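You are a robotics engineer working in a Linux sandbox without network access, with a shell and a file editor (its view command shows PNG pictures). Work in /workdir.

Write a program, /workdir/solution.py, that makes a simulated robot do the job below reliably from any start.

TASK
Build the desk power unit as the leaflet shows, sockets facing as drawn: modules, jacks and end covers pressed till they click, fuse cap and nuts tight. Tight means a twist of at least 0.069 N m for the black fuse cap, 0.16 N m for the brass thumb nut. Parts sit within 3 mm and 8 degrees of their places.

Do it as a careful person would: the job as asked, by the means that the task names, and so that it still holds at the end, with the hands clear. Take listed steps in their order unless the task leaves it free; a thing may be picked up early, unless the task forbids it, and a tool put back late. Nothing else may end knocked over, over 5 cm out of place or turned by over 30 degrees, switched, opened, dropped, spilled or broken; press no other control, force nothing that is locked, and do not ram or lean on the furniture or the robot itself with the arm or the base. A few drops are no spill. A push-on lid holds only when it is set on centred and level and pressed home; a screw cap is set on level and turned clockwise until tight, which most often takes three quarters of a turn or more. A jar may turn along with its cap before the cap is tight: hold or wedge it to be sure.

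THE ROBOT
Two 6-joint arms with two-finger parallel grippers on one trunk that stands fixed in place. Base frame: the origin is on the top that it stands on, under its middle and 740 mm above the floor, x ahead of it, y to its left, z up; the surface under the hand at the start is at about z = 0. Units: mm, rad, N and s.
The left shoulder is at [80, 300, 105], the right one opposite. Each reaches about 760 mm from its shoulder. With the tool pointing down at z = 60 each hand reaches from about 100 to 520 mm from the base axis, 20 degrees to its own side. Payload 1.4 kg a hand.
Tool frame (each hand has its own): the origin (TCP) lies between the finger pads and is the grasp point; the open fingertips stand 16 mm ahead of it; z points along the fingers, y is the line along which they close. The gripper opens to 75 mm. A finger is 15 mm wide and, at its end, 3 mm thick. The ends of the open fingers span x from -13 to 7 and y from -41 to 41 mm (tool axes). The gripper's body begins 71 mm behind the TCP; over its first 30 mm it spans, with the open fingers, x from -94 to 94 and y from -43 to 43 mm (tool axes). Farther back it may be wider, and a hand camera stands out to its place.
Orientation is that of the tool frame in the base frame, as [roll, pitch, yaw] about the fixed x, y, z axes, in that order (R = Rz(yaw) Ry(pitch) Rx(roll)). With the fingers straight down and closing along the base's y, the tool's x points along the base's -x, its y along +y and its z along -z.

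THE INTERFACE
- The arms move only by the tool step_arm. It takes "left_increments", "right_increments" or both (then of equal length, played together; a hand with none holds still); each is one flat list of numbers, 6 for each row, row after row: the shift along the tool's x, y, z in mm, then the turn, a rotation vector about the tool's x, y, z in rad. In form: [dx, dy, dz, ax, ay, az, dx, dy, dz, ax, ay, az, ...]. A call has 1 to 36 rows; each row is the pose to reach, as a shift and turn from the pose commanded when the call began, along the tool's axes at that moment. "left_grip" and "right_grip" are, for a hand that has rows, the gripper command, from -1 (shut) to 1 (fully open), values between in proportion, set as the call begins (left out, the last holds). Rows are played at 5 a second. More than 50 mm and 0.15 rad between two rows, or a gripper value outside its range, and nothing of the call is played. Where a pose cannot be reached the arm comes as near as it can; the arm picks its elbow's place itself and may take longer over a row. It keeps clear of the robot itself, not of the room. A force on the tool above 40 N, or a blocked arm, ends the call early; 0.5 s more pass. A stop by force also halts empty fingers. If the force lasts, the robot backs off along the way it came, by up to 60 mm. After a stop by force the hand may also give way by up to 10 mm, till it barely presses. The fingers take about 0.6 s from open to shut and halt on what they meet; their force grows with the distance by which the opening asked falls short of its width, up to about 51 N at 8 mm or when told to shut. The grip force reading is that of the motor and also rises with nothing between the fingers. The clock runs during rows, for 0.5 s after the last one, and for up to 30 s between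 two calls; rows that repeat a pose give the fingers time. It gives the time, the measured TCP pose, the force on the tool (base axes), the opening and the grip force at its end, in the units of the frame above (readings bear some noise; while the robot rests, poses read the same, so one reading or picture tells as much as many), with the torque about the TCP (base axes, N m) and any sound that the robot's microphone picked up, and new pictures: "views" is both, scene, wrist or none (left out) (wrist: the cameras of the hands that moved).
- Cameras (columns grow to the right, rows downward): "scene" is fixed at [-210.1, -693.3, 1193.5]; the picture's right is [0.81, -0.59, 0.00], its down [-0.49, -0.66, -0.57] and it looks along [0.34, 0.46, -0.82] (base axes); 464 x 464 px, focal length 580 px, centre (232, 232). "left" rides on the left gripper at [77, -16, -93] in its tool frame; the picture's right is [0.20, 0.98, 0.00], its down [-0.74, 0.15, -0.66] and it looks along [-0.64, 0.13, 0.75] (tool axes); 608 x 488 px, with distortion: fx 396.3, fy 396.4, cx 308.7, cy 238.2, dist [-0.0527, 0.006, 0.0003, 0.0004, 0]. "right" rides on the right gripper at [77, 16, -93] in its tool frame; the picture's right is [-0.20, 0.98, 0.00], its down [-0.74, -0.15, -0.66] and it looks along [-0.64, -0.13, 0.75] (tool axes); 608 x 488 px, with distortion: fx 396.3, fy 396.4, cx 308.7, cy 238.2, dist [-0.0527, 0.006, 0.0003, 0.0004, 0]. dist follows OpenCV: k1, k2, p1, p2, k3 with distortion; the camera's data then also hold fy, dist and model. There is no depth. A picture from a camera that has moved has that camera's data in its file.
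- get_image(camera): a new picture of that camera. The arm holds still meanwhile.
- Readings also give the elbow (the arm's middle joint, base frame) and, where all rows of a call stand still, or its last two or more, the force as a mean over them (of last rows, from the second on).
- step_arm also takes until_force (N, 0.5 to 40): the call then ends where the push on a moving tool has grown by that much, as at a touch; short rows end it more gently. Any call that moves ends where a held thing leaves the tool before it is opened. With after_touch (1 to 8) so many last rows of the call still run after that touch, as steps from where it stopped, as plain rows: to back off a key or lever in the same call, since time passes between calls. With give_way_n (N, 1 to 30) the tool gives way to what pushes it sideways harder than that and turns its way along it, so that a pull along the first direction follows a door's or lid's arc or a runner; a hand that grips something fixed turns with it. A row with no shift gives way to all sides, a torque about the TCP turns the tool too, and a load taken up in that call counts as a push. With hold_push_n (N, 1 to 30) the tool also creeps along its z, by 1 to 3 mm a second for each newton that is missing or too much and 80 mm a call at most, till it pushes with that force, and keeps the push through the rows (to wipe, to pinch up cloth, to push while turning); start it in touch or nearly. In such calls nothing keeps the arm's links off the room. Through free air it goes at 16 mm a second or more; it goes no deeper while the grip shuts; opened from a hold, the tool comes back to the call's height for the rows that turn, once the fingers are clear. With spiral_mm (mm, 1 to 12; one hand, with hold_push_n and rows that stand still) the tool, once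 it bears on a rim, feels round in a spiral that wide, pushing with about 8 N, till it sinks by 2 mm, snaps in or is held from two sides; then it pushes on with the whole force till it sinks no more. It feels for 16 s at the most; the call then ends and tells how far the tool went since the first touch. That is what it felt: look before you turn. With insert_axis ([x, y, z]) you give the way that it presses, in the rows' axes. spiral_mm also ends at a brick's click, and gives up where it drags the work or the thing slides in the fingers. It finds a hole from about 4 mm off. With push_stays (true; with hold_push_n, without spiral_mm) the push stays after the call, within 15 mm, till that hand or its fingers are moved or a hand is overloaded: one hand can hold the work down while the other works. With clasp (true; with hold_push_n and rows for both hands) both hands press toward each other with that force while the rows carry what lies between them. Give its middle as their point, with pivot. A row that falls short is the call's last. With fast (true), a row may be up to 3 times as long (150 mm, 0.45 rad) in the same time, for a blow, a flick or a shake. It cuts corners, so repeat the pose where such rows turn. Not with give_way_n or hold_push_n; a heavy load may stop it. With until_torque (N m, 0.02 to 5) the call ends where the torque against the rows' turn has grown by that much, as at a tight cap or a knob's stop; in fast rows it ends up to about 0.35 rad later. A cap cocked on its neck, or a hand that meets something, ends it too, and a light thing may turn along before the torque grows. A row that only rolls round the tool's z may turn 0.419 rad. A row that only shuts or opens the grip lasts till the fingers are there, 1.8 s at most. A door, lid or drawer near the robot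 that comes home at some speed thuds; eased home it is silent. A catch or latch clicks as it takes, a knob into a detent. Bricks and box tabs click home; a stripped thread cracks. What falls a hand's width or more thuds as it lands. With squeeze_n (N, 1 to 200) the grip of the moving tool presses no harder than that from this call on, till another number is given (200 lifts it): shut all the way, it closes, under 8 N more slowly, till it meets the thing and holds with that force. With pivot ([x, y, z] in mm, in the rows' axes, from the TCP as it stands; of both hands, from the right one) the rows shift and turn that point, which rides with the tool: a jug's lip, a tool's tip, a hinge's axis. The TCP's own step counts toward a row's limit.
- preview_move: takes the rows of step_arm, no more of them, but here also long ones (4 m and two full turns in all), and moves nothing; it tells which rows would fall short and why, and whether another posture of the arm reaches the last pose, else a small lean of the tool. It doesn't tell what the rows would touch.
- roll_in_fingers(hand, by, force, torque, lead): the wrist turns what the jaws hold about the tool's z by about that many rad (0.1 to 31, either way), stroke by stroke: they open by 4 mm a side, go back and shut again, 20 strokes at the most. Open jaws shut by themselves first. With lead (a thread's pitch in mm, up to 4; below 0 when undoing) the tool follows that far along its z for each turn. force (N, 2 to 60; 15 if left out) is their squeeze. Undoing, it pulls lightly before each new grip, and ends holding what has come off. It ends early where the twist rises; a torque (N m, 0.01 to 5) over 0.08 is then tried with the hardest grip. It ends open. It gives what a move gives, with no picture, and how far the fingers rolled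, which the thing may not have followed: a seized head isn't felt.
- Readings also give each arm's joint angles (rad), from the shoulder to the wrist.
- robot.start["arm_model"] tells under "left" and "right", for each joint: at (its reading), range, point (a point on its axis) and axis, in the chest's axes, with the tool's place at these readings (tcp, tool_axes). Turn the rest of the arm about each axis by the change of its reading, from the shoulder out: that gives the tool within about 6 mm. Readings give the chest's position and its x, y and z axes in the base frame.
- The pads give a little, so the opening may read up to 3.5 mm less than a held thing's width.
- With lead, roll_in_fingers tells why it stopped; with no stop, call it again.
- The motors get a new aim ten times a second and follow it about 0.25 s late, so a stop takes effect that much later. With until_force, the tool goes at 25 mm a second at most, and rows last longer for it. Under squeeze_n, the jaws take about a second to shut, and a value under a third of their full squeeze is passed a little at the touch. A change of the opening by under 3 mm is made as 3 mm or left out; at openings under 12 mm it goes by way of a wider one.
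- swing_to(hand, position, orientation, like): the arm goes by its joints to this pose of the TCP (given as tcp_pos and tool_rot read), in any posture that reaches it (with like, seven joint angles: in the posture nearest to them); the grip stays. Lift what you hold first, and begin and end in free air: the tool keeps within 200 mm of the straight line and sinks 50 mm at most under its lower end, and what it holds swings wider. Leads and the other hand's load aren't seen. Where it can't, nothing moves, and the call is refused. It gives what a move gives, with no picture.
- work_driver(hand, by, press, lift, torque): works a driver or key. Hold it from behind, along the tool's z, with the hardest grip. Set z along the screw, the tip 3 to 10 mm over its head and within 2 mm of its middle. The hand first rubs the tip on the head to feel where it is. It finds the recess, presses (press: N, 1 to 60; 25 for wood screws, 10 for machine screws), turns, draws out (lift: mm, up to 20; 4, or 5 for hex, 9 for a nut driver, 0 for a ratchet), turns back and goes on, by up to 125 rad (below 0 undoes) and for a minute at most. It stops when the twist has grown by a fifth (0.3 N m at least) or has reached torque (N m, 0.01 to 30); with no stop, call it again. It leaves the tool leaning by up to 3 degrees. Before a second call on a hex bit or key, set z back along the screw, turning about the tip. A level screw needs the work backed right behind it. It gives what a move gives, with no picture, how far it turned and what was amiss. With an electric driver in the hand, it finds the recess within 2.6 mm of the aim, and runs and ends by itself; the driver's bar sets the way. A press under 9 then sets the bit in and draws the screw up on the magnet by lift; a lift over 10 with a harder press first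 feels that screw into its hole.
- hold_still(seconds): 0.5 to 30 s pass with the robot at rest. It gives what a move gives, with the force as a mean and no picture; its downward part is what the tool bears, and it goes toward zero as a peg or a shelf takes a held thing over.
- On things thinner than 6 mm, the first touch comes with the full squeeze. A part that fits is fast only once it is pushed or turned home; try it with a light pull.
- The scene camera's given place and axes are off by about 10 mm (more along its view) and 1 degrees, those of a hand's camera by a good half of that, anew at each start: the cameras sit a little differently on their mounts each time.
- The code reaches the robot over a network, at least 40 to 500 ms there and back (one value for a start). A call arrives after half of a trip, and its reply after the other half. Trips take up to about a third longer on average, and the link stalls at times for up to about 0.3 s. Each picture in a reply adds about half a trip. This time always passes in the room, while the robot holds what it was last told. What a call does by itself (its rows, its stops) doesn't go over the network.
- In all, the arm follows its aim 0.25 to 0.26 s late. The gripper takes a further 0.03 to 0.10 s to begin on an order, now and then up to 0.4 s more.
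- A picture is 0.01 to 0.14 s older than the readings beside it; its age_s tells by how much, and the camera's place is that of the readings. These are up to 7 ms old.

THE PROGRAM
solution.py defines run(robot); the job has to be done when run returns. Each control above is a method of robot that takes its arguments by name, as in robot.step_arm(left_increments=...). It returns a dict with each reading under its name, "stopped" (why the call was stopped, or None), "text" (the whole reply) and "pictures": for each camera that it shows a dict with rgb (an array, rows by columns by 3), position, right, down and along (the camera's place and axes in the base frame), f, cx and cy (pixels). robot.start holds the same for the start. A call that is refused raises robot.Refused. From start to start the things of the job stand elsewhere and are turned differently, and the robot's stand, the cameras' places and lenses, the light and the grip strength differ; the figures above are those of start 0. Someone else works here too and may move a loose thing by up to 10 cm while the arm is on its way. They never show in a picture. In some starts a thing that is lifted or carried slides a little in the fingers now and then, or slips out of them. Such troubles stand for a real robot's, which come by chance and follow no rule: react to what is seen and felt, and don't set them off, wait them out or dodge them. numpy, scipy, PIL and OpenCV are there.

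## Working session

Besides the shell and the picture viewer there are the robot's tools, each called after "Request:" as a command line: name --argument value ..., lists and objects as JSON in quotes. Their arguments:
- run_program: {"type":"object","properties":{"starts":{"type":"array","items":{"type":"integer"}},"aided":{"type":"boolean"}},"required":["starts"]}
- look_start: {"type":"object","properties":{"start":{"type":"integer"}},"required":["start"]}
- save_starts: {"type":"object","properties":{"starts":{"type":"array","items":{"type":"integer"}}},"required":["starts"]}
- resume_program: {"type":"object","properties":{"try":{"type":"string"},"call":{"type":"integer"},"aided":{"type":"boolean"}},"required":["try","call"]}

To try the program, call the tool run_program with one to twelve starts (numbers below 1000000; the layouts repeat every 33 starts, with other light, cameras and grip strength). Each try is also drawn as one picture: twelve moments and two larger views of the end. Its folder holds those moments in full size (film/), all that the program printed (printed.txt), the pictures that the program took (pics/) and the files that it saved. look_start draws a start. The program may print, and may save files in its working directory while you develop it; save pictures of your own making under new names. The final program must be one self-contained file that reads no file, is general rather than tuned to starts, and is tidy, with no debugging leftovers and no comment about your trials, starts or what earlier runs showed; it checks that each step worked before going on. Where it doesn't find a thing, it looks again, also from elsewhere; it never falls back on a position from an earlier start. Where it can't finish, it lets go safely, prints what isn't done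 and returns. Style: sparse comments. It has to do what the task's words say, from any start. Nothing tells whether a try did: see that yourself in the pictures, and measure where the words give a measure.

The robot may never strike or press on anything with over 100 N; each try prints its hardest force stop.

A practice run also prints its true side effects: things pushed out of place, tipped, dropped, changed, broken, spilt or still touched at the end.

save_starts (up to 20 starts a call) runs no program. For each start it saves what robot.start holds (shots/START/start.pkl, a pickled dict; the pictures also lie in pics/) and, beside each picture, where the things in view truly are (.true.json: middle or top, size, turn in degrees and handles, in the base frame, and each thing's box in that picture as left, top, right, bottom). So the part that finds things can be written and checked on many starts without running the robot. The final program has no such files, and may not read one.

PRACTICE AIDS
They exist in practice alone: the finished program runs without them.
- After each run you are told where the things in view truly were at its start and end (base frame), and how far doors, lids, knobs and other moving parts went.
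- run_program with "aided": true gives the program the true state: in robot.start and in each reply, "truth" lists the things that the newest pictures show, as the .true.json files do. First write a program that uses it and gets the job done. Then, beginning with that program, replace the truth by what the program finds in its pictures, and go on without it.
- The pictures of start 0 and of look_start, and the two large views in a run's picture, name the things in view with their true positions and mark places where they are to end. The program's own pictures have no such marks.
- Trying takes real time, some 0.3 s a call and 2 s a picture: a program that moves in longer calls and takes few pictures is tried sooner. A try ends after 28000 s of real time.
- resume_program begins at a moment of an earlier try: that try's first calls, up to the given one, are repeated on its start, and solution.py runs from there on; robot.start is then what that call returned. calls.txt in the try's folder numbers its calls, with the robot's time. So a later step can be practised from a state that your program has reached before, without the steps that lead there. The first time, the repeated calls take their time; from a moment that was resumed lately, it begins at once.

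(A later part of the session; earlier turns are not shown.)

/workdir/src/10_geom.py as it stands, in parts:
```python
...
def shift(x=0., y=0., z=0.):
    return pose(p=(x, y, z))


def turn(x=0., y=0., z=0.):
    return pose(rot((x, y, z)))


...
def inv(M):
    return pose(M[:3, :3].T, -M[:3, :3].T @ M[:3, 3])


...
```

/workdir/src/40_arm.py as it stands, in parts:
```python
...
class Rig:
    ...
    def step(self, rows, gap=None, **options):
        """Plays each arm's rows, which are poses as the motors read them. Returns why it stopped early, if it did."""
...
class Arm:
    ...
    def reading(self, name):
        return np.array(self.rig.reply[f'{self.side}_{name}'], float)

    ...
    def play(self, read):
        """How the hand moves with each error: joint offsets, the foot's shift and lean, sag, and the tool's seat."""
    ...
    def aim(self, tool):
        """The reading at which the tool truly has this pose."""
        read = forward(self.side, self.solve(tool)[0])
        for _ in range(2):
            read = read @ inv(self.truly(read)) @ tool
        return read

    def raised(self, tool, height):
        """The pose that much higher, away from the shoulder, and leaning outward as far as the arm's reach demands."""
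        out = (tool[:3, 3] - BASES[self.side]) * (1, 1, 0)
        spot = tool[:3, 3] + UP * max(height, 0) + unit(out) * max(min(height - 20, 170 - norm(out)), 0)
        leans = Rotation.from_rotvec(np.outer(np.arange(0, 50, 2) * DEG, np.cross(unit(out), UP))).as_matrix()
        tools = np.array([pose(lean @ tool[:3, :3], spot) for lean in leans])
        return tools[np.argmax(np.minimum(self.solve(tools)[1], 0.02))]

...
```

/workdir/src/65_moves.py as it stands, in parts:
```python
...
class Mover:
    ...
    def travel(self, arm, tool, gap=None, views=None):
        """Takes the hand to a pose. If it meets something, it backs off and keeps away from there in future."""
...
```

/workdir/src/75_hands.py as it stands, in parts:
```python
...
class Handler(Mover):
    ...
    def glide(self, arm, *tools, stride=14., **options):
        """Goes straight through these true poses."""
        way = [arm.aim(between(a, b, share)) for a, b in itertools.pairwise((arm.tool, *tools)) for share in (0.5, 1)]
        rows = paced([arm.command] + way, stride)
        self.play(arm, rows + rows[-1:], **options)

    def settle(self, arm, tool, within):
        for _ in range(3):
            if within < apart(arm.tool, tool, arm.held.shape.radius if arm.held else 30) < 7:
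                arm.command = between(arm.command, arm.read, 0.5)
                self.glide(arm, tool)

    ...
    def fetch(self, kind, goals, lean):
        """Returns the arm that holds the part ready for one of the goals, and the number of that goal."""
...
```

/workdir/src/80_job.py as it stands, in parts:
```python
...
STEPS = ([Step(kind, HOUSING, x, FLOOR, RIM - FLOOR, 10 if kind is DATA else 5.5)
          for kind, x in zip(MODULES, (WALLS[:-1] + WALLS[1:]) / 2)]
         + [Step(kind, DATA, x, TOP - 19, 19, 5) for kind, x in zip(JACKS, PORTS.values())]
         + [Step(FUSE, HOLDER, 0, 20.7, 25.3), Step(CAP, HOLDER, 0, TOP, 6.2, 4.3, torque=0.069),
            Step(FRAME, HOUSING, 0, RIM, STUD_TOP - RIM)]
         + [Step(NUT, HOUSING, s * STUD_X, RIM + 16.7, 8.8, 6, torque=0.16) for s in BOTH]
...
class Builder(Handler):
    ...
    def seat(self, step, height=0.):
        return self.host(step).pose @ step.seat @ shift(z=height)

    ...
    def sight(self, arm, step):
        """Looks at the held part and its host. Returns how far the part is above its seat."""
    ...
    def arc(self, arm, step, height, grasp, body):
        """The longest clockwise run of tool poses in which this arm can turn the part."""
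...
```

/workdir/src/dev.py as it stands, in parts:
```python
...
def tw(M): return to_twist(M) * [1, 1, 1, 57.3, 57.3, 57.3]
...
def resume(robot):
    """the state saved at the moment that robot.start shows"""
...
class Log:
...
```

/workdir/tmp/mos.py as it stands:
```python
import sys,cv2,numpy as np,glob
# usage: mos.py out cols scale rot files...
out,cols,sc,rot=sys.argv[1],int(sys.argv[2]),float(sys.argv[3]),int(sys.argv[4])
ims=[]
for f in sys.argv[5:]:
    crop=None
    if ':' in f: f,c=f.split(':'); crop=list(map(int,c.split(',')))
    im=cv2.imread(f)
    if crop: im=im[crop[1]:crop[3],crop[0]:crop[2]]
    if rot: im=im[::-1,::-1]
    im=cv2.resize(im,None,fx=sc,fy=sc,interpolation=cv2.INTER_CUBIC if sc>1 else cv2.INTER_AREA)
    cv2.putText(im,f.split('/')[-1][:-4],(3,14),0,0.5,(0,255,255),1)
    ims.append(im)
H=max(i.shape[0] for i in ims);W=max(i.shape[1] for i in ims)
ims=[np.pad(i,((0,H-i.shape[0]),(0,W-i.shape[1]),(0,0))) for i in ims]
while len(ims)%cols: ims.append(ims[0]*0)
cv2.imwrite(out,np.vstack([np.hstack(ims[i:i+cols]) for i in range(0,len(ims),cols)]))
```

```bash
cd /workdir && T=runs/021_start11/trace.txt; sed -n '/ 403 sight/,/STEP 15/p' $T | grep -E "twist|HEIGHT" | cut -c1-130; sed -n '/STEP 17/,$p' $T | cut -c1-140 | sed -n '1,16p;36,48p'; sed -n '/STEP 17/,$p' $T | grep -E "trying|twist|HEIGHT|take|put|wait \(4|heard|stopped" | cut -c1-140 | head -50; ls runs/021_start11/v{55,6[5-9]}* | xargs -n1 basename | tr '\n' ' '
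```

```text
  405 twist arc 248 tq 0.10 turned -222 True M [ 0.07 -0.14  0.06] F [ 0.1  0.9 -1.1] lag [ 1.1 -0.8 -0.3  0.4  0.3 -0.2]
  407 HEIGHT fuse cap 2.5 sup 0.9 slack [ 0.9 -0.1 -0.6  0.  -0.   0.2] unit 0.88 [284.7 148.  -90.2]
  408 HEIGHT fuse cap 2.8 sup 0.91 slack [-0.6 -0.4 -0.3 -0.4 -0.2  0.2] unit 0.86 [284.8 148.  -90.1]
  411 twist arc 248 tq 0.10 turned -207 False M [-0.02 -0.14  0.09] F [ 2.4 -0.9 -0.6] lag [-0.7 -0.1  0.9  0.1 -0.3 -0.7]
  413 HEIGHT fuse cap 1.9 sup 0.92 slack [-0.9 -1.  -0.2 -0.4 -0.1 -0. ] unit 0.87 [284.8 147.9 -90.2]
  416 twist arc 248 tq 0.10 turned -208 False M [-0.05 -0.11  0.09] F [1.7 0.4 1.3] lag [-0.6 -0.5 -0.1  0.2 -0.2 -0.4]
  418 HEIGHT fuse cap 1.0 sup 0.93 slack [-0.8 -0.8 -0.1 -0.4 -0.1  0.1] unit 0.85 [284.8 147.9 -90.2]
  422 twist arc 248 tq 0.10 turned -35 True M [ 0.08 -0.05  0.15] F [-3.  -1.3  1.8] lag [ 0.6 -1.3 -0.5 -0.   0.  -1.4]
  424 HEIGHT fuse cap 0.8 sup 0.92 slack [-1.2 -1.2 -0.2 -0.4 -0.2 -0.1] unit 0.86 [284.8 147.9 -90.2]
  428 twist arc 56 tq 0.10 turned -14 True M [-0.06  0.02  0.21] F [-1.6 -1.3 -0.5] lag [-0.2 -1.4 -0.5  0.3 -0.2 -2. ]
#### STEP 17 thumb nut
 take thumb nut at [ 139. -295.    7.] up 1.0 right tilt 22 w 25 cost 2.1 via [[300.0, -280.0]]
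  535 travel l [261. 299. 119.] miss [ 0.8 -0.6 -0.9]
  536 travel r [ 165. -297.   63.] miss [-0.1  0.9 -0.4]
  536 look r slack [-0.2 -0.1  0.6 -0.8  0.3 -0.2] unit 0.00 [284.6 146.7 -90.3]
  536 inspect thumb nut True [ 0.   -0.02  0.    0.    0.    4.8 ] thumb nut 1.3
  537 glide [ 144.4 -297.2   21. ] miss [0.7 0.5 0. ] [ 0.1 -0.  -0.1] F [-0.8, 0.3, 1.3]
  538 wait (5, 0) {'squeeze_n': 30} moved [-0.1 -0.1 -0.5] gap 23.5 25.8 F [-0.3, -0.4, -0.6]
  539 glide [ 170.6 -296.9   63.3] miss [ 1.3 -0.3 -2.2] [-0.2 -0.3  0.2] F [-1.3, -0.8, -1.1]
  539 load gap -1.5 sup 0.80 moved [-0.46 -0.41 -0.56 -0.15 -0.31 -0.66]
 put [ 300. -280.    0.] up 1.0 tipped 8 tilt 15
  540 travel r [ 303. -282.   62.] miss [ 0.3 -0.4  0.1]
  540 load gap -1.5 sup 0.82 moved [ 0.03  0.06 -0.11 -0.25 -0.34 -0.73]
  540 look r slack [0. 0. 0. 0. 0. 0.] unit 0.00 [284.6 146.7 -90.3]
  541 glide [ 302.9 -281.3   22. ] miss [0.2 0.3 0.3] [-0.  -0.2  0.1] F [-1.0, -0.6, -0.6]
  543 glide [ 302.9 -280.9   65.1] miss [-0.2  0.2 -1.6] [-0.   0.1 -0.1] F [0.4, 0.1, -1.5]
  550 sight [ 0.5  1.  11.2] tilt [-0.3 -0.2]
  551 glide [285.3 -50.8  76.1] miss [ 0.9 -0.4  0.2] [-0.4 -0.2  0. ] F [0.3, -0.7, 0.6]
  552 glide [284.8 -51.1  75. ] miss [ 0.4 -0.7 -0.9] [-0.2 -0.3  0.1] F [0.8, -0.8, -1.1]
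  553 glide [284.5 -50.7  75.1] miss [ 0.2 -0.3 -0.8] [-0.2 -0.1  0.1] F [-0.3, -3.5, -2.5]
  554 glide [284.5 -50.7  75.2] miss [ 0.2 -0.3 -0.7] [-0.2 -0.1  0.1] F [-0.6, -2.3, -2.5]
   [555] the right tool went since the first touch: [-0.6, 0.0, 0.0]
  555 load gap -1.0 sup 0.91 moved [ 0.47  0.02 -0.31 -0.22 -0.95  0.14]
  555 look r slack [ 2.5  1.9 -3.2 -0.4  0.7  0.2] unit 0.81 [284.6 147.9 -90.2]
  555 sight [0.8 1.4 9.4] tilt [-0.3 -1.7]
  556 glide [284.3 -50.8  75.6] miss [ 1.1 -0.7 -1.5] [-0.5 -0.2 -0.6] F [1.7, -2.7, -0.6]
  556 load gap -1.0 sup 0.92 moved [-0.03  0.03  0.   -0.23 -0.37  0.09]
  556 look r slack [ 2.5  1.8 -2.9 -0.4  0.6  0.2] unit 0.82 [284.6 147.9 -90.2]
  556 sight [ 0.9  1.2 10. ] tilt [-0.7  0.3]
 take thumb nut at [ 139. -295.    7.] up 1.0 right tilt 22 w 25 cost 2.1 via [[300.0, -280.0]]
 put [ 300. -280.    0.] up 1.0 tipped 8 tilt 15
 take thumb nut at [ 300. -280.    7.] up 1.0 right tilt 0 w 25 cost 0.0 via []
trying again: the thumb nut does not go in
  678 twist arc 248 tq 0.10 turned -201 False M [-0.01  0.02  0.04] F [ 1.4  0.7 -0.5] lag [1.3 0.6 2.3 0.2 0.5 0.5]
  680 HEIGHT thumb nut 0.4 sup 0.89 slack [11.9  2.8  1.   1.1  0.6 -1.4] unit 0.12 [280.7 149.  -91.9]
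  681 HEIGHT thumb nut 8.8 sup 0.19 slack [-1.3  2.2  1.3  1.3  2.3 -0.6] unit 0.44 [281.2 149.5 -91.9]
  683 wait (4, 0) {'squeeze_n': 36.0} moved [0.8 1.9 0.9] gap 0.8 0.1 F [-1.6, -1.4, 4.9]
trying again: the thumb nut is not in the fingers as it should be
  686 HEIGHT thumb nut 8.4 sup 0.21 slack [-0.6  1.8  0.2  0.5  2.2 -0.9] unit 0.45 [281.4 149.9 -92. ]
  688 wait (4, 0) {'squeeze_n': 36.0} moved [2.1 3.4 0. ] gap 0.0 40.3 F [-1.7, 0.1, 1.5]
trying again: the thumb nut is not in the fingers as it should be
  691 HEIGHT thumb nut 8.3 sup 0.22 slack [-2.2  1.1  0.1  0.7  2.8 -1. ] unit 0.46 [282.  150.1 -92.1]
  693 wait (4, 0) {'squeeze_n': 36.0} moved [2.  2.5 0.3] gap 0.0 12.8 F [-1.7, -0.5, 1.6]
v550.jpg v555.jpg v556.jpg v557.jpg v558.jpg v654.jpg v655.jpg v656.jpg v657.jpg v662.jpg v663.jpg v664.jpg v665.jpg v670.jpg v671.jpg v672.jpg v673.jpg v677.jpg v680.jpg v681.jpg v686.jpg v691.jpg 
```

```bash
cd /workdir && T=runs/021_start11/trace.txt; sed -n '/  579 sight/,/ 681 HEIGHT/p' $T | grep -E "touch|sight|travel|look" | awk '/look/{u=$(NF-4)" "$(NF-3)" "$(NF-2)" "$(NF-1)" "$NF;next}{print $0, u}' | sed 's/the right tool went since the first touch//' | cut -c1-100 | tail -52; python3 tmp/mos.py /workdir/tmp/m.png 4 1.3 0 runs/021_start11/v{550,555,563,657,662,670,677,680}.jpg:170,130,470,400; sed -n '553,556p' runs/021_start11/calls.txt
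```

```text
  596 sight [1.1 1.2 9.7] tilt [-0.1  0.1] unit 0.82 [283.9 147.8 -90.5]
  597 sight [1.2 1.2 9.8] tilt [-0.   0.1] unit 0.82 [283.9 147.8 -90.5]
  598 sight [ 1.2  1.2 10.4] tilt [-0.2  0.3] unit 0.82 [283.9 147.8 -90.5]
   [603] : [0.2, 0.4, -0.3] unit 0.82 [283.9 147.8 -90.5]
  603 sight [0.7 1.1 9. ] tilt [-1.1  0.4] unit 0.81 [284.1 147.8 -90.5]
  604 sight [1.  1.1 9.5] tilt [-0.3  0.5] unit 0.81 [283.9 147.9 -90.5]
  605 sight [1.  1.1 9.6] tilt [-0.2  0.4] unit 0.81 [283.9 148. -90.5]
  606 sight [0.9 1.1 9.5] tilt [-0.2  0.4] unit 0.81 [283.9 147.9 -90.5]
   [611] : [-0.1, 0.4, -0.3] unit 0.81 [283.9 147.9 -90.5]
  611 sight [0.4 1.2 8.7] tilt [-0.7  0.1] unit 0.81 [283.8 147.9 -90.5]
  615 travel r [280. -50.  90.] miss [-1.1  0.3  0.7] unit 0.81 [283.8 147.9 -90.5]
  615 sight [ 0.1  1.  27. ] tilt [-0.1  0.2] unit 0.82 [283.5 148. -90.7]
  616 sight [ 1.8  0.3 12.8] tilt [-0.1  0.4] unit 0.82 [283.3 148.2 -90.8]
  617 sight [ 0.7 -0.4 12.2] tilt [0.1 0.2] unit 0.81 [283.2 148.3 -90.8]
   [622] : [1.7, -0.8, -3.1] unit 0.81 [283.2 148.3 -90.8]
  622 sight [0.9 1.3 8.8] tilt [-0.7  0.4] unit 0.81 [283.4 148.1 -90.8]
  623 sight [0.9 1.4 9. ] tilt [-0.4  0.2] unit 0.81 [283.4 148.2 -90.8]
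  624 sight [-1.4  2.5 11.6] tilt [ 0.1 -0.2] unit 0.81 [283.3 148.2 -90.8]
  625 sight [-2.4  3.  11.8] tilt [ 0.4 -0.5] unit 0.81 [283.2 148.3 -90.8]
   [630] : [0.1, 0.6, -0.2] unit 0.81 [283.2 148.3 -90.8]
  630 sight [0.9 2.  9.7] tilt [-0.   0.8] unit 0.81 [283.2 148.3 -90.8]
  631 sight [0.7 1.7 9.6] tilt [0.5 1.5] unit 0.81 [283. 148.6 -90.8]
  632 sight [0.4 1.1 9. ] tilt [0.4 0.9] unit 0.81 [282.9 148.6 -90.8]
  633 sight [0.5 0.8 9. ] tilt [0.  0.8] unit 0.81 [283. 148.6 -90.8]
   [638] : [-0.9, 0.7, -0.3] unit 0.81 [283. 148.6 -90.8]
  638 sight [-3.5 -3.7  9.4] tilt [ 0.3 -1.1] unit 0.80 [283.2 148.3 -90.8]
  639 sight [-3.6 -3.9  9.2] tilt [0.4 1.3] unit 0.79 [283.3 148.2 -90.8]
  640 sight [-3.1 -3.3  9.3] tilt [0.6 1.8] unit 0.80 [283.4 148.1 -90.8]
  641 sight [-3.2 -3.5  9.1] tilt [0.6 2.1] unit 0.79 [283.3 148.2 -90.8]
   [646] : [0.0, 0.1, -0.1] unit 0.79 [283.3 148.2 -90.8]
  646 sight [3.6 1.6 9.5] tilt [0.1 2.9] unit 0.81 [283.2 148.5 -90.8]
  647 sight [0.1 0.3 9. ] tilt [-0.9 -0. ] unit 0.82 [283. 148.6 -90.8]
  648 sight [0.3 0.5 9.5] tilt [-0.7 -0.5] unit 0.82 [283.1 148.5 -90.8]
  649 sight [ 0.2  0.6 10. ] tilt [-0.6  0.5] unit 0.82 [283.1 148.6 -90.8]
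   [654] : [-0.5, 0.1, -0.2] unit 0.82 [283.1 148.6 -90.8]
  654 sight [0.  0.8 8. ] tilt [-0.5 -1.4] unit 0.82 [282.9 148.7 -90.8]
  655 sight [0.2 0.2 9.5] tilt [-0.5  0.8] unit 0.83 [282.7 148.8 -90.9]
  656 sight [0.2 0.2 9.4] tilt [-0.7  0.6] unit 0.82 [282.7 148.8 -90.9]
  657 sight [0.4 0.3 9.7] tilt [-0.3  0.4] unit 0.83 [282.7 148.8 -90.9]
   [662] : [0.0, 0.3, -0.1] unit 0.83 [282.7 148.8 -90.9]
  662 sight [-0.1  0.5  7.5] tilt [-1.  -1.4] unit 0.82 [282.7 148.8 -90.9]
  663 sight [0.3 0.2 8.3] tilt [-0.3  0.7] unit 0.82 [282.7 148.9 -90.9]
  664 sight [0.3 0.1 8.6] tilt [-0.3  1.2] unit 0.82 [282.6 148.9 -90.9]
  665 sight [0.3 0.1 8.9] tilt [-0.1  0.5] unit 0.82 [282.6 148.9 -90.9]
   [670] : [-0.5, 0.0, -0.2] unit 0.82 [282.6 148.9 -90.9]
  670 sight [0.5 0.3 8.3] tilt [1.5 2.2] unit 0.82 [282.2 149.1 -91.1]
  671 sight [ 0.2 -0.1  8.1] tilt [0.4 0.7] unit 0.82 [281.9 149.1 -91.2]
  672 sight [-0.  -0.3  8. ] tilt [0.5 0.6] unit 0.81 [281.3 149.2 -91.4]
  673 sight [-0.2 -0.4  7.6] tilt [ 0.6 -0. ] unit 0.82 [280.9 149.3 -91.6]
   [677] : [1.8, 0.5, 0.1] unit 0.82 [280.9 149.3 -91.6]
  677 sight [-6.8 -1.9  7.1] tilt [2.  1.4] unit 0.80 [280.8 149. -91.8]
  681 travel r [274. -47.  78.] miss [-1.1  1.4 -0.9] unit 0.80 [280.8 149. -91.8]
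553 1528.2 s step_arm
554 1529.4 s step_arm
555 1546.8 s step_arm
556 1548.4 s step_arm
```

View /workdir/tmp/m.png

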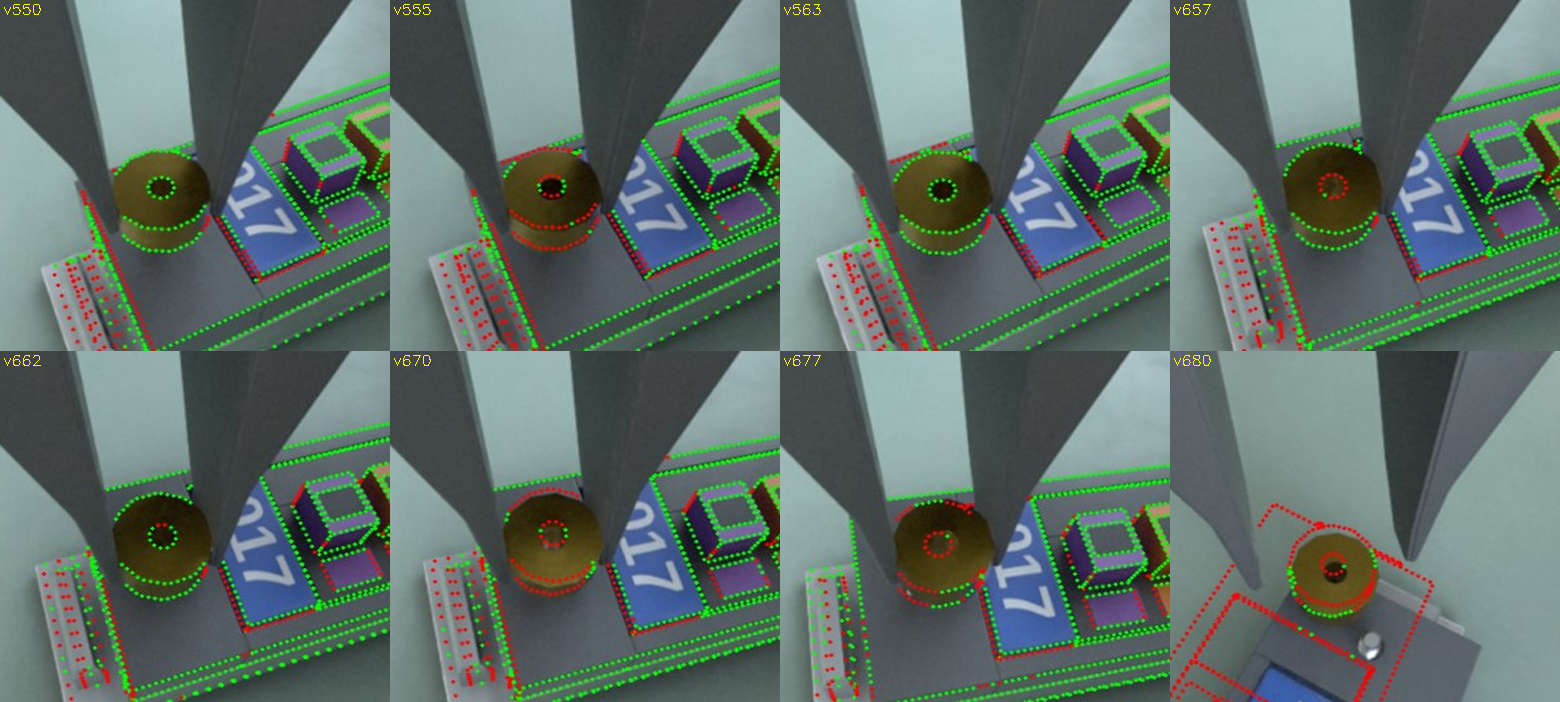

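```bash
cd /workdir && sed -n '402,403p;457,458p' runs/021_start11/calls.txt; cat > src/x9.py <<'EOF'


def run(robot):
  with Log():
    b = resume(robot); step = STEPS[14]; rng = np.random.default_rng(0)
    arm, goal = b.fetch(step.kind, b.seat(step, step.inside) @ step.kind.twins[::2], step.lean)
    twin = inv(b.seat(step, step.catch)) @ b.arc(arm, step, step.catch, inv(arm.hold), arm.held)[8] @ arm.hold
    def tool(h, tap, yaw=0): return b.seat(step, h) @ shift(*tap) @ turn(z=yaw) @ twin @ inv(arm.hold)
    b.travel(arm, arm.raised(tool(step.entry, (0, 0)), 16), views='wrist'); b.sight(arm, step)
    for trial in range(30):
        mode = 'ABCDE'[trial % 5]; a = trial // 5 * 1.05; tap = np.array([.3, .4]) + 1.0 * np.array([np.cos(a), np.sin(a)])
        b.glide(arm, tool(step.entry + 7, tap)); b.settle(arm, tool(step.entry + 7, tap), 1.2)
        b.glide(arm, tool(step.entry + 2, tap), tool(step.entry - 1.5, tap), stride=3, views='wrist')
        h0 = b.sight(arm, step); p0 = (inv(b.seat(step)) @ arm.tool @ arm.hold)[:3, 3]; t = b.rig.reply['time_s']
        k = np.arange(1, 35); r = np.interp(k, (0, 26, 34), (0.5, 2.5, 0)); off = np.c_[np.cos(k * 1.05), np.sin(k * 1.05)] * r[:, None]
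        yaw = -0.13 * np.abs((k + 8.5) % 17 - 8.5)
        if h0 > 5.5:
            if mode in 'ABC':
                rows = [arm.aim(tool(step.entry - (2.5 if mode == 'B' else 1.3), tap + o * (1.4 if mode == 'C' else 1), y * (mode != 'C'))) for o, y in zip(off, yaw)]
                b.play(arm, rows + rows[-1:], views='wrist')
            else:
                axis = -arm.tool[2, :3]
                b.rig.step({arm: [arm.command] * 6}, hold_push_n=4, spiral_mm=3 if mode == 'D' else 6, insert_axis=axis.tolist(), views='wrist')
                arm.command = arm.read @ shift(*3 * axis)
            b.sight(arm, step)
        print('RESULT', mode, p0.round(1), (inv(b.seat(step)) @ arm.tool @ arm.hold)[:3, 3].round(1), round(b.rig.reply['time_s'] - t), tw(b.world.built[0].pose)[[0, 1, 5]].round(1), arm.reading('wrist_force'))
        b.glide(arm, arm.tool @ arm.hold @ turn(z=0.3) @ inv(arm.hold))
        b.glide(arm, shift(z=8) @ arm.tool)
EOF
./mk x9
```

```text
402 1038.9 s step_arm
403 1056.4 s step_arm
457 1205.6 s step_arm
458 1223.0 s step_arm
```

Request:
resume_program --try "018_start11" --call 381

```text
start 11: the program ran to its end; ended at 1129 s after 46 calls; force stops 0; side effects: pu fuse cap is still touched; picture: runs/022_start11/film.png
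truly, at the start (base frame, mm): cartridge fuse middle [423.0, -176.0, 21.0], turned -93.0 degrees; fascia frame middle [379.0, 162.0, 9.0], turned -88.0 degrees; black switch module middle [182.0, 231.0, 11.0], turned -127.0 degrees; yellow fuse module middle [245.0, 518.0, 23.0], turned -102.0 degrees; white socket module middle [188.0, 445.0, 20.0], turned -125.0 degrees; white socket module middle [371.0, 426.0, 20.0], turned -74.0 degrees; white socket module middle [298.0, 433.0, 20.0], turned -89.0 degrees; red socket module middle [555.0, 457.0, 20.0], turned 127.0 degrees; grey charger module middle [334.0, 549.0, 11.0], turned -65.0 degrees; black data module middle [209.0, -192.0, 20.0], turned -52.0 degrees; blue number module middle [302.0, -279.0, 11.0], turned -104.0 degrees; blue data jack middle [70.0, 91.0, 7.0], turned -47.0 degrees; green data jack middle [476.0, -202.0, 7.0], turned -179.0 degrees; orange data jack middle [464.0, 37.0, 7.0], turned -38.0 degrees; purple data jack middle [513.0, -145.0, 7.0], turned -148.0 degrees; black fuse cap middle [404.0, -245.0, 10.0], turned 79.0 degrees
truly, at the end (base frame, mm): cartridge fuse middle [284.0, 293.0, 42.0], turned -178.0 degrees; fascia frame middle [379.0, 162.0, 9.0], turned -88.0 degrees; black switch module middle [283.0, 317.0, 28.0], turned 90.0 degrees; yellow fuse module middle [283.0, 294.0, 29.0], turned 91.0 degrees; white socket module middle [284.0, 261.0, 26.0], turned -90.0 degrees; white socket module middle [284.0, 216.0, 26.0], turned -90.0 degrees; white socket module middle [284.0, 171.0, 26.0], turned -91.0 degrees; red socket module middle [284.0, 126.0, 26.0], turned -90.0 degrees; grey charger module middle [284.0, 92.0, 26.0], turned 89.0 degrees; black data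 module middle [284.0, 35.0, 26.0], turned -90.0 degrees; blue data jack middle [284.0, 67.0, 42.0], turned 88.0 degrees; green data jack middle [284.0, 46.0, 42.0], turned 92.0 degrees; orange data jack middle [284.0, 25.0, 42.0], turned 90.0 degrees; purple data jack middle [284.0, 4.0, 42.0], turned 90.0 degrees; black fuse cap middle [284.0, 303.0, 66.0], turned 107.0 degrees; brass thumb nut middle [396.0, -93.0, 7.0], turned 125.0 degrees
Failed('a move was refused: row 1 steps farther than a row can; nothing moved')
```

```bash
cd /workdir; grep -E "RESULT|Error|Failed" runs/022_start11/trace.txt | sort -s -k2,2
```

```text
RESULT A [ 0.3 -0.9  6.6] [0.4 0.  3.9] 8 [285.  147.  -90.3] [ 1.2 -0.4  1.4]
RESULT B [ 0.1 -0.6  5.7] [0.7 0.2 3.8] 8 [285.  147.  -90.2] [1.9 0.  1.8]
RESULT C [0.9 0.  5.9] [ 1.9 -0.5  6. ] 8 [285.  147.  -90.2] [ 2.1 -1.3  4.7]
RESULT D [ 1.  -0.5  5.8] [ 1.7 -0.9  5.5] 17 [284.9 146.8 -90.3] [ 2.6 -1.   4.8]
RESULT E [-1.   0.1  6.6] [-0.2 -0.   3.4] 18 [285.  147.4 -90.2] [-0.5 -5.7  3.8]
    raise Failed(f'a move was refused: {refusal}') from None
<run_path>.Failed: a move was refused: row 1 steps farther than a row can; nothing moved
```

```bash
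cd /workdir && ls && wc -l src/*.py && cat src/80_job.py
```

```text
bak
mk
pics
runs
shots
solution.py
src
start0
tmp
   159 src/10_geom.py
    82 src/20_shapes.py
    92 src/25_parts.py
   249 src/30_vision.py
   123 src/35_colour.py
   192 src/40_arm.py
    61 src/50_calib.py
   151 src/55_find.py
   153 src/60_world.py
   171 src/65_moves.py
   190 src/70_route.py
   219 src/75_hands.py
   228 src/80_job.py
    12 src/90_run.py
   181 src/dev.py
    45 src/x1.py
    14 src/x2.py
    10 src/x3.py
    15 src/x4.py
    74 src/x5.py
    68 src/x6.py
     7 src/x7.py
     5 src/x8.py
    28 src/x9.py
    84 src/xbase.py
    28 src/xbase2.py
  2641 total
# ---------------------------------------------------------------- the job

class Step:
    """A part's seat on its host, the heights over it at which the part enters and catches, and how it is made fast."""

    def __init__(self, kind, host, x, z, entry, catch=0., torque=0.):
        self.kind, self.host, self.seat, self.entry, self.catch, self.torque = kind, host, shift(x, 0, z), entry, catch, torque
        self.lean = (8 if torque else 20) * DEG
        self.inside = max(entry - 8, catch)
        self.slant = 0.05 * np.sign(x) * (kind is COVER)


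STEPS = ([Step(kind, HOUSING, x, FLOOR, RIM - FLOOR, 10 if kind is DATA else 5.5)
          for kind, x in zip(MODULES, (WALLS[:-1] + WALLS[1:]) / 2)]
         + [Step(kind, DATA, x, TOP - 19, 19, 5) for kind, x in zip(JACKS, PORTS.values())]
         + [Step(FUSE, HOLDER, 0, 20.7, 25.3), Step(CAP, HOLDER, 0, TOP, 6.2, 4.3, torque=0.069),
            Step(FRAME, HOUSING, 0, RIM, STUD_TOP - RIM)]
         + [Step(NUT, HOUSING, s * STUD_X, RIM + 16.7, 8.8, 6, torque=0.16) for s in BOTH]
         + [Step(COVER, HOUSING, s * TONGUE_X, PLATE, TONGUE_TOP - PLATE, 7) for s in BOTH])
TAPS = [(0, 0), (0, 0), *circle(0.8, 0, n=6)[:, :2]]
CLOCKWISE = np.array([turn(z=-angle) for angle in np.arange(0, 720, 4) * DEG])


class Builder(Handler):
    """Guides the parts into their places and makes them fast."""

    def host(self, step):
        return next(body for body in self.world.built if body.kind is step.host)

    def seat(self, step, height=0.):
        return self.host(step).pose @ step.seat @ shift(z=height)

    def find_housing(self):
        """Looks for the housing afresh, with all that is built into it."""
        world, unit, views, found = self.world, self.world.built, [], None
        for body, x in itertools.product(unit[:1], (-170, 0, 170)):
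            world.doubt(apply(body.pose, (x, 0, 0)))
        world.built = []
        try:
            while not found:
                found = self.search(views, HOUSING)
        finally:
            world.built = unit
        world.built, self.lost = unit or [found], False
        world.move_unit(found.pose)

    def sight(self, arm, step):
        """Looks at the held part and its host. Returns how far the part is above its seat."""
        view, host = self.look(arm), self.host(step)
        self.lost = self.world.unit_fit < 0.6
        if self.lost:
            raise Failed('the housing is not where it was')
        if host.kind is not HOUSING:
            host.loosen((0.3, 0.3, 0, 0, 0, 0.005))
            fit([(view, host)], self.world.bodies, (3,))
            host.place(host.pose)
        return (arm.tool @ arm.hold - self.seat(step))[2, 3]

    def feel(self, arm):
        """Lets a cap or nut feel its way onto the thread."""
        axis = -arm.tool[2, :3]
        self.rig.step({arm: [arm.command] * 6}, hold_push_n=4, spiral_mm=2.5, insert_axis=axis.tolist(), views='wrist')
        arm.command = arm.read @ shift(*1.5 * axis)

    def guide(self, arm, step, twin):
        """Lines the held part up and lowers it, from slightly different places till it is seen to enter."""
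        def tool(height):
            return self.seat(step, height) @ shift(tap[0] + step.slant * height, tap[1]) @ twin @ inv(arm.hold)

        tap, depth = TAPS[0], max(step.entry - 5, step.catch - 1)
        self.travel(arm, arm.raised(tool(step.entry), 16), views='wrist')
        self.sight(arm, step)
        for tap in TAPS:
            for _ in range(3):
                if strain(arm, tool(step.inside)[None], self.width) >= NEVER or tool(0)[2, 2] > -np.cos(2.5 * step.lean):
                    raise Failed(f'the {step.kind.name} hangs askew')
                self.glide(arm, tool(step.entry + 3), stride=6, views='wrist')
                self.sight(arm, step)
                if apart(arm.tool, tool(step.entry + 3), step.kind.shape.radius) < 1.5:
                    break
            self.glide(arm, tool(step.entry + 1.5))
            self.settle(arm, tool(step.entry + 1.5), 0.5 + step.kind.shape.radius / 200)
            if step.torque:
                self.feel(arm)
            else:
                self.glide(arm, tool(depth), stride=2, views='wrist')
            if self.sight(arm, step) < step.entry - 0.35 * (step.entry - depth):
                break
        else:
            raise Failed(f'the {step.kind.name} does not go in')
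        if not step.torque:
            heights = np.arange(step.catch, step.inside + 1)
            room = self.world.room(arm, arm.solve(np.array([tool(h) for h in heights]))[0], self.width, [arm.held])
            self.glide(arm, tool(heights[np.argmax(np.minimum(room, 1.5))]), stride=3)

    def height(self, arm, body, step):
        """How far a built-in part stands above its seat, by sight."""
        world, view = self.world, self.picture(arm)
        world.built.remove(body)
        view.hand.append((body.shape, inv(view.pose) @ body.pose))
        world.locate(view)
        view.hand.pop()
        world.built.append(body)
        tries, seat = [], self.seated(body, step)
        for z in np.arange(0, step.entry + 3, 3):
            body.place(shift(z=z) @ seat)
            body.loosen((0.4, 0.4, 3, 0.02, 0.02, 0.02))
            tries.append((support(fit([(view, body)], world.bodies, (6, 3))), body.pose))
        body.score, at = max(tries, key=lambda pair: pair[0])
        height = apply(at - seat, body.shape.centre)[2]
        body.place(shift(z=height) @ seat)
        return height

    def seated(self, body, step):
        return min(self.seat(step) @ step.kind.twins, key=lambda at: apart(at, body.pose))

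    def set_in(self, step):
        """Brings a part into its place and lets go of it. Returns the arm that did so, and the part."""
        world, twins = self.world, step.kind.twins[::1 + step.kind.round]
        if (self.lost or not world.built) and not any(arm.held for arm in self.rig.arms):
            self.find_housing()
        arm, goal = self.fetch(step.kind, self.seat(step, step.inside) @ twins, step.lean)
        twin = twins[goal]
        if step.torque:
            twin = inv(self.seat(step, step.catch)) @ self.arc(arm, step, step.catch, inv(arm.hold), arm.held)[0] @ arm.hold
        self.guide(arm, step, twin)
        if step.torque:
            self.twist(arm, self.arc(arm, step, step.catch - 0.5, inv(arm.hold), arm.held), 0.1)
        body = self.let_go(arm)
        world.built.append(body)
        self.rise(arm, 25, views='wrist')
        height = self.height(arm, body, step)
        if body.score < 0.3 or height > (step.entry - 0.5 if step.catch else 5):
            world.built.remove(body)
            world.loose.append(body)
            raise Failed(f'the {step.kind.name} is not in its place')
        return arm, body

    def press(self, step, last, body):
        """Pushes a part home with the fingertips."""
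        gap, top = 10 if body.kind in JACKS else 37, min(body.shape.high[2], TOP)
        tips = np.array([spin @ pose(DOWN, top * UP) @ turn(y=lean) @ shift(-1, 0, -TIP)
                         for spin in spins(2) for lean in np.arange(-30, 21, 5) * DEG])
        costs = np.array([strain(arm, body.pose @ tips, gap, self.world, self.world.built) + (arm is not last)
                          for arm in self.rig.arms]) + 30 * (1 + tips[:, 2, 2])
        side, best = np.unravel_index(np.argmin(costs), costs.shape)
        arm, tip = self.rig.arms[side], tips[best]
        if apart(arm.tool, body.pose @ tip, 60) > 50:
            self.make_way(arm)
            self.travel(arm, shift(z=15) @ body.pose @ tip, gap, 'wrist')
            self.height(arm, body, step)
        self.glide(arm, shift(z=10) @ body.pose @ tip, shift(z=2) @ body.pose @ tip, stride=6, gap=gap)
        axis = -arm.tool[2, :3]
        for _ in range(3):
            self.wait(arm, 12, hold_push_n=30, insert_axis=axis.tolist())
            if self.rig.clicks:
                break
        arm.command = arm.command @ shift(*axis * ((inv(arm.command) @ arm.read)[:3, 3] @ axis + 14))
        self.glide(arm, shift(z=16) @ body.pose @ tip, views='wrist')
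        arm.command = arm.command @ shift(*axis * ((inv(arm.command) @ arm.read)[:3, 3] @ axis))
        if self.height(arm, body, step) > (3 if self.rig.clicks else 0.7):
            raise Failed(f'the {step.kind.name} has not clicked home')

    def arc(self, arm, step, height, grasp, body):
        """The longest clockwise run of tool poses in which this arm can turn the part."""
        tools = self.seat(step, height) @ CLOCKWISE @ grasp
        good = strain(arm, tools, self.width + 2 * SPARE, self.world, [body]) < 3
        good[1:] &= np.abs(np.diff(arm.solve(tools)[0][:, 5])) < 0.3
        runs = ndimage.label(good)[0]
        if not runs.any():
            raise Failed(f'the {arm.side} hand cannot turn the {step.kind.name}')
        return tools[runs == np.argmax(np.bincount(runs)[1:]) + 1][:62]

    def twist(self, arm, tools, torque):
        """Turns what the fingers hold through these poses. Returns whether it met that torque.

        The wrist springs back at such a stop, so it then goes a little further and stays wound up.
        """
        rows = [arm.aim(shift(z=-1) @ tool) for tool in tools[nearest(tools, arm.tool):]]
        stopped = self.rig.step({arm: paced([arm.command] + rows[:max(len(rows) - 4, 1)])[:36]}, until_torque=torque)
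        if stopped and 'torque' not in stopped:
            raise Failed(stopped)
        if stopped:
            here = nearest(rows, arm.read)
            self.play(arm, paced([arm.command] + rows[here:here + 5]))
        return bool(stopped)

    def screw(self, step, last, body):
        """Turns a cap or nut down stroke by stroke, till it holds against half as much again as is asked."""
        grasp, arcs = pose(DOWN, (body.shape.high[2] - 8.5 + TIP) * UP) @ shift(1), {}
        for arm in self.rig.arms:
            with contextlib.suppress(Failed):
                arcs[arm] = len(self.arc(arm, step, 0, grasp, body)) + 10 * (arm is last)
        arm = max(arcs, key=arcs.get, default=last)
        height, squeeze, snug = (body.pose - self.seat(step))[2, 3], 12 + 150 * step.torque, False
        self.make_way(arm)
        self.travel(arm, self.arc(arm, step, height + 14, grasp, body)[0], self.width + 2 * SPARE, 'wrist')
        for _ in range(30):
            height = np.clip(self.height(arm, body, step), 0, step.entry)
            tools = self.arc(arm, step, height, grasp, body)[:14 if snug else None]
            self.glide(arm, tools[0], stride=8)
            self.wait(arm, 4, 0, squeeze_n=squeeze)
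            self.check_grip(arm, body)
            tight = self.twist(arm, tools, 1.5 * step.torque if snug else 0.1)
            self.wait(arm, 3, self.width + 2 * SPARE)
            arm.command = between(arm.command, arm.read, 0.5)
            if tight and snug and height < 1.5:
                return self.rise(arm, 30)
            squeeze, snug = squeeze + 6 * (snug and not tight), tight
            rows = paced([arm.command] + [arm.aim(shift(z=5) @ tool) for tool in tools[nearest(tools, arm.tool)::-1]])
            self.play(arm, rows + rows[-1:], views='wrist')
        raise Failed(f'the {step.kind.name} does not get tight')

    def install(self, step):
        self.rig.clicks, self.used = 0, []
        arm, body = self.persist(self.set_in, step)
        if step.catch:
            self.persist(self.screw if step.torque else self.press, step, arm, body, tries=3)
        body.place(self.seated(body, step))

    def withdraw(self):
        with contextlib.suppress(Failed):
            self.recover(keep=False)
        for arm in self.rig.arms:
            with contextlib.suppress(Failed):
                self.park(arm)
```

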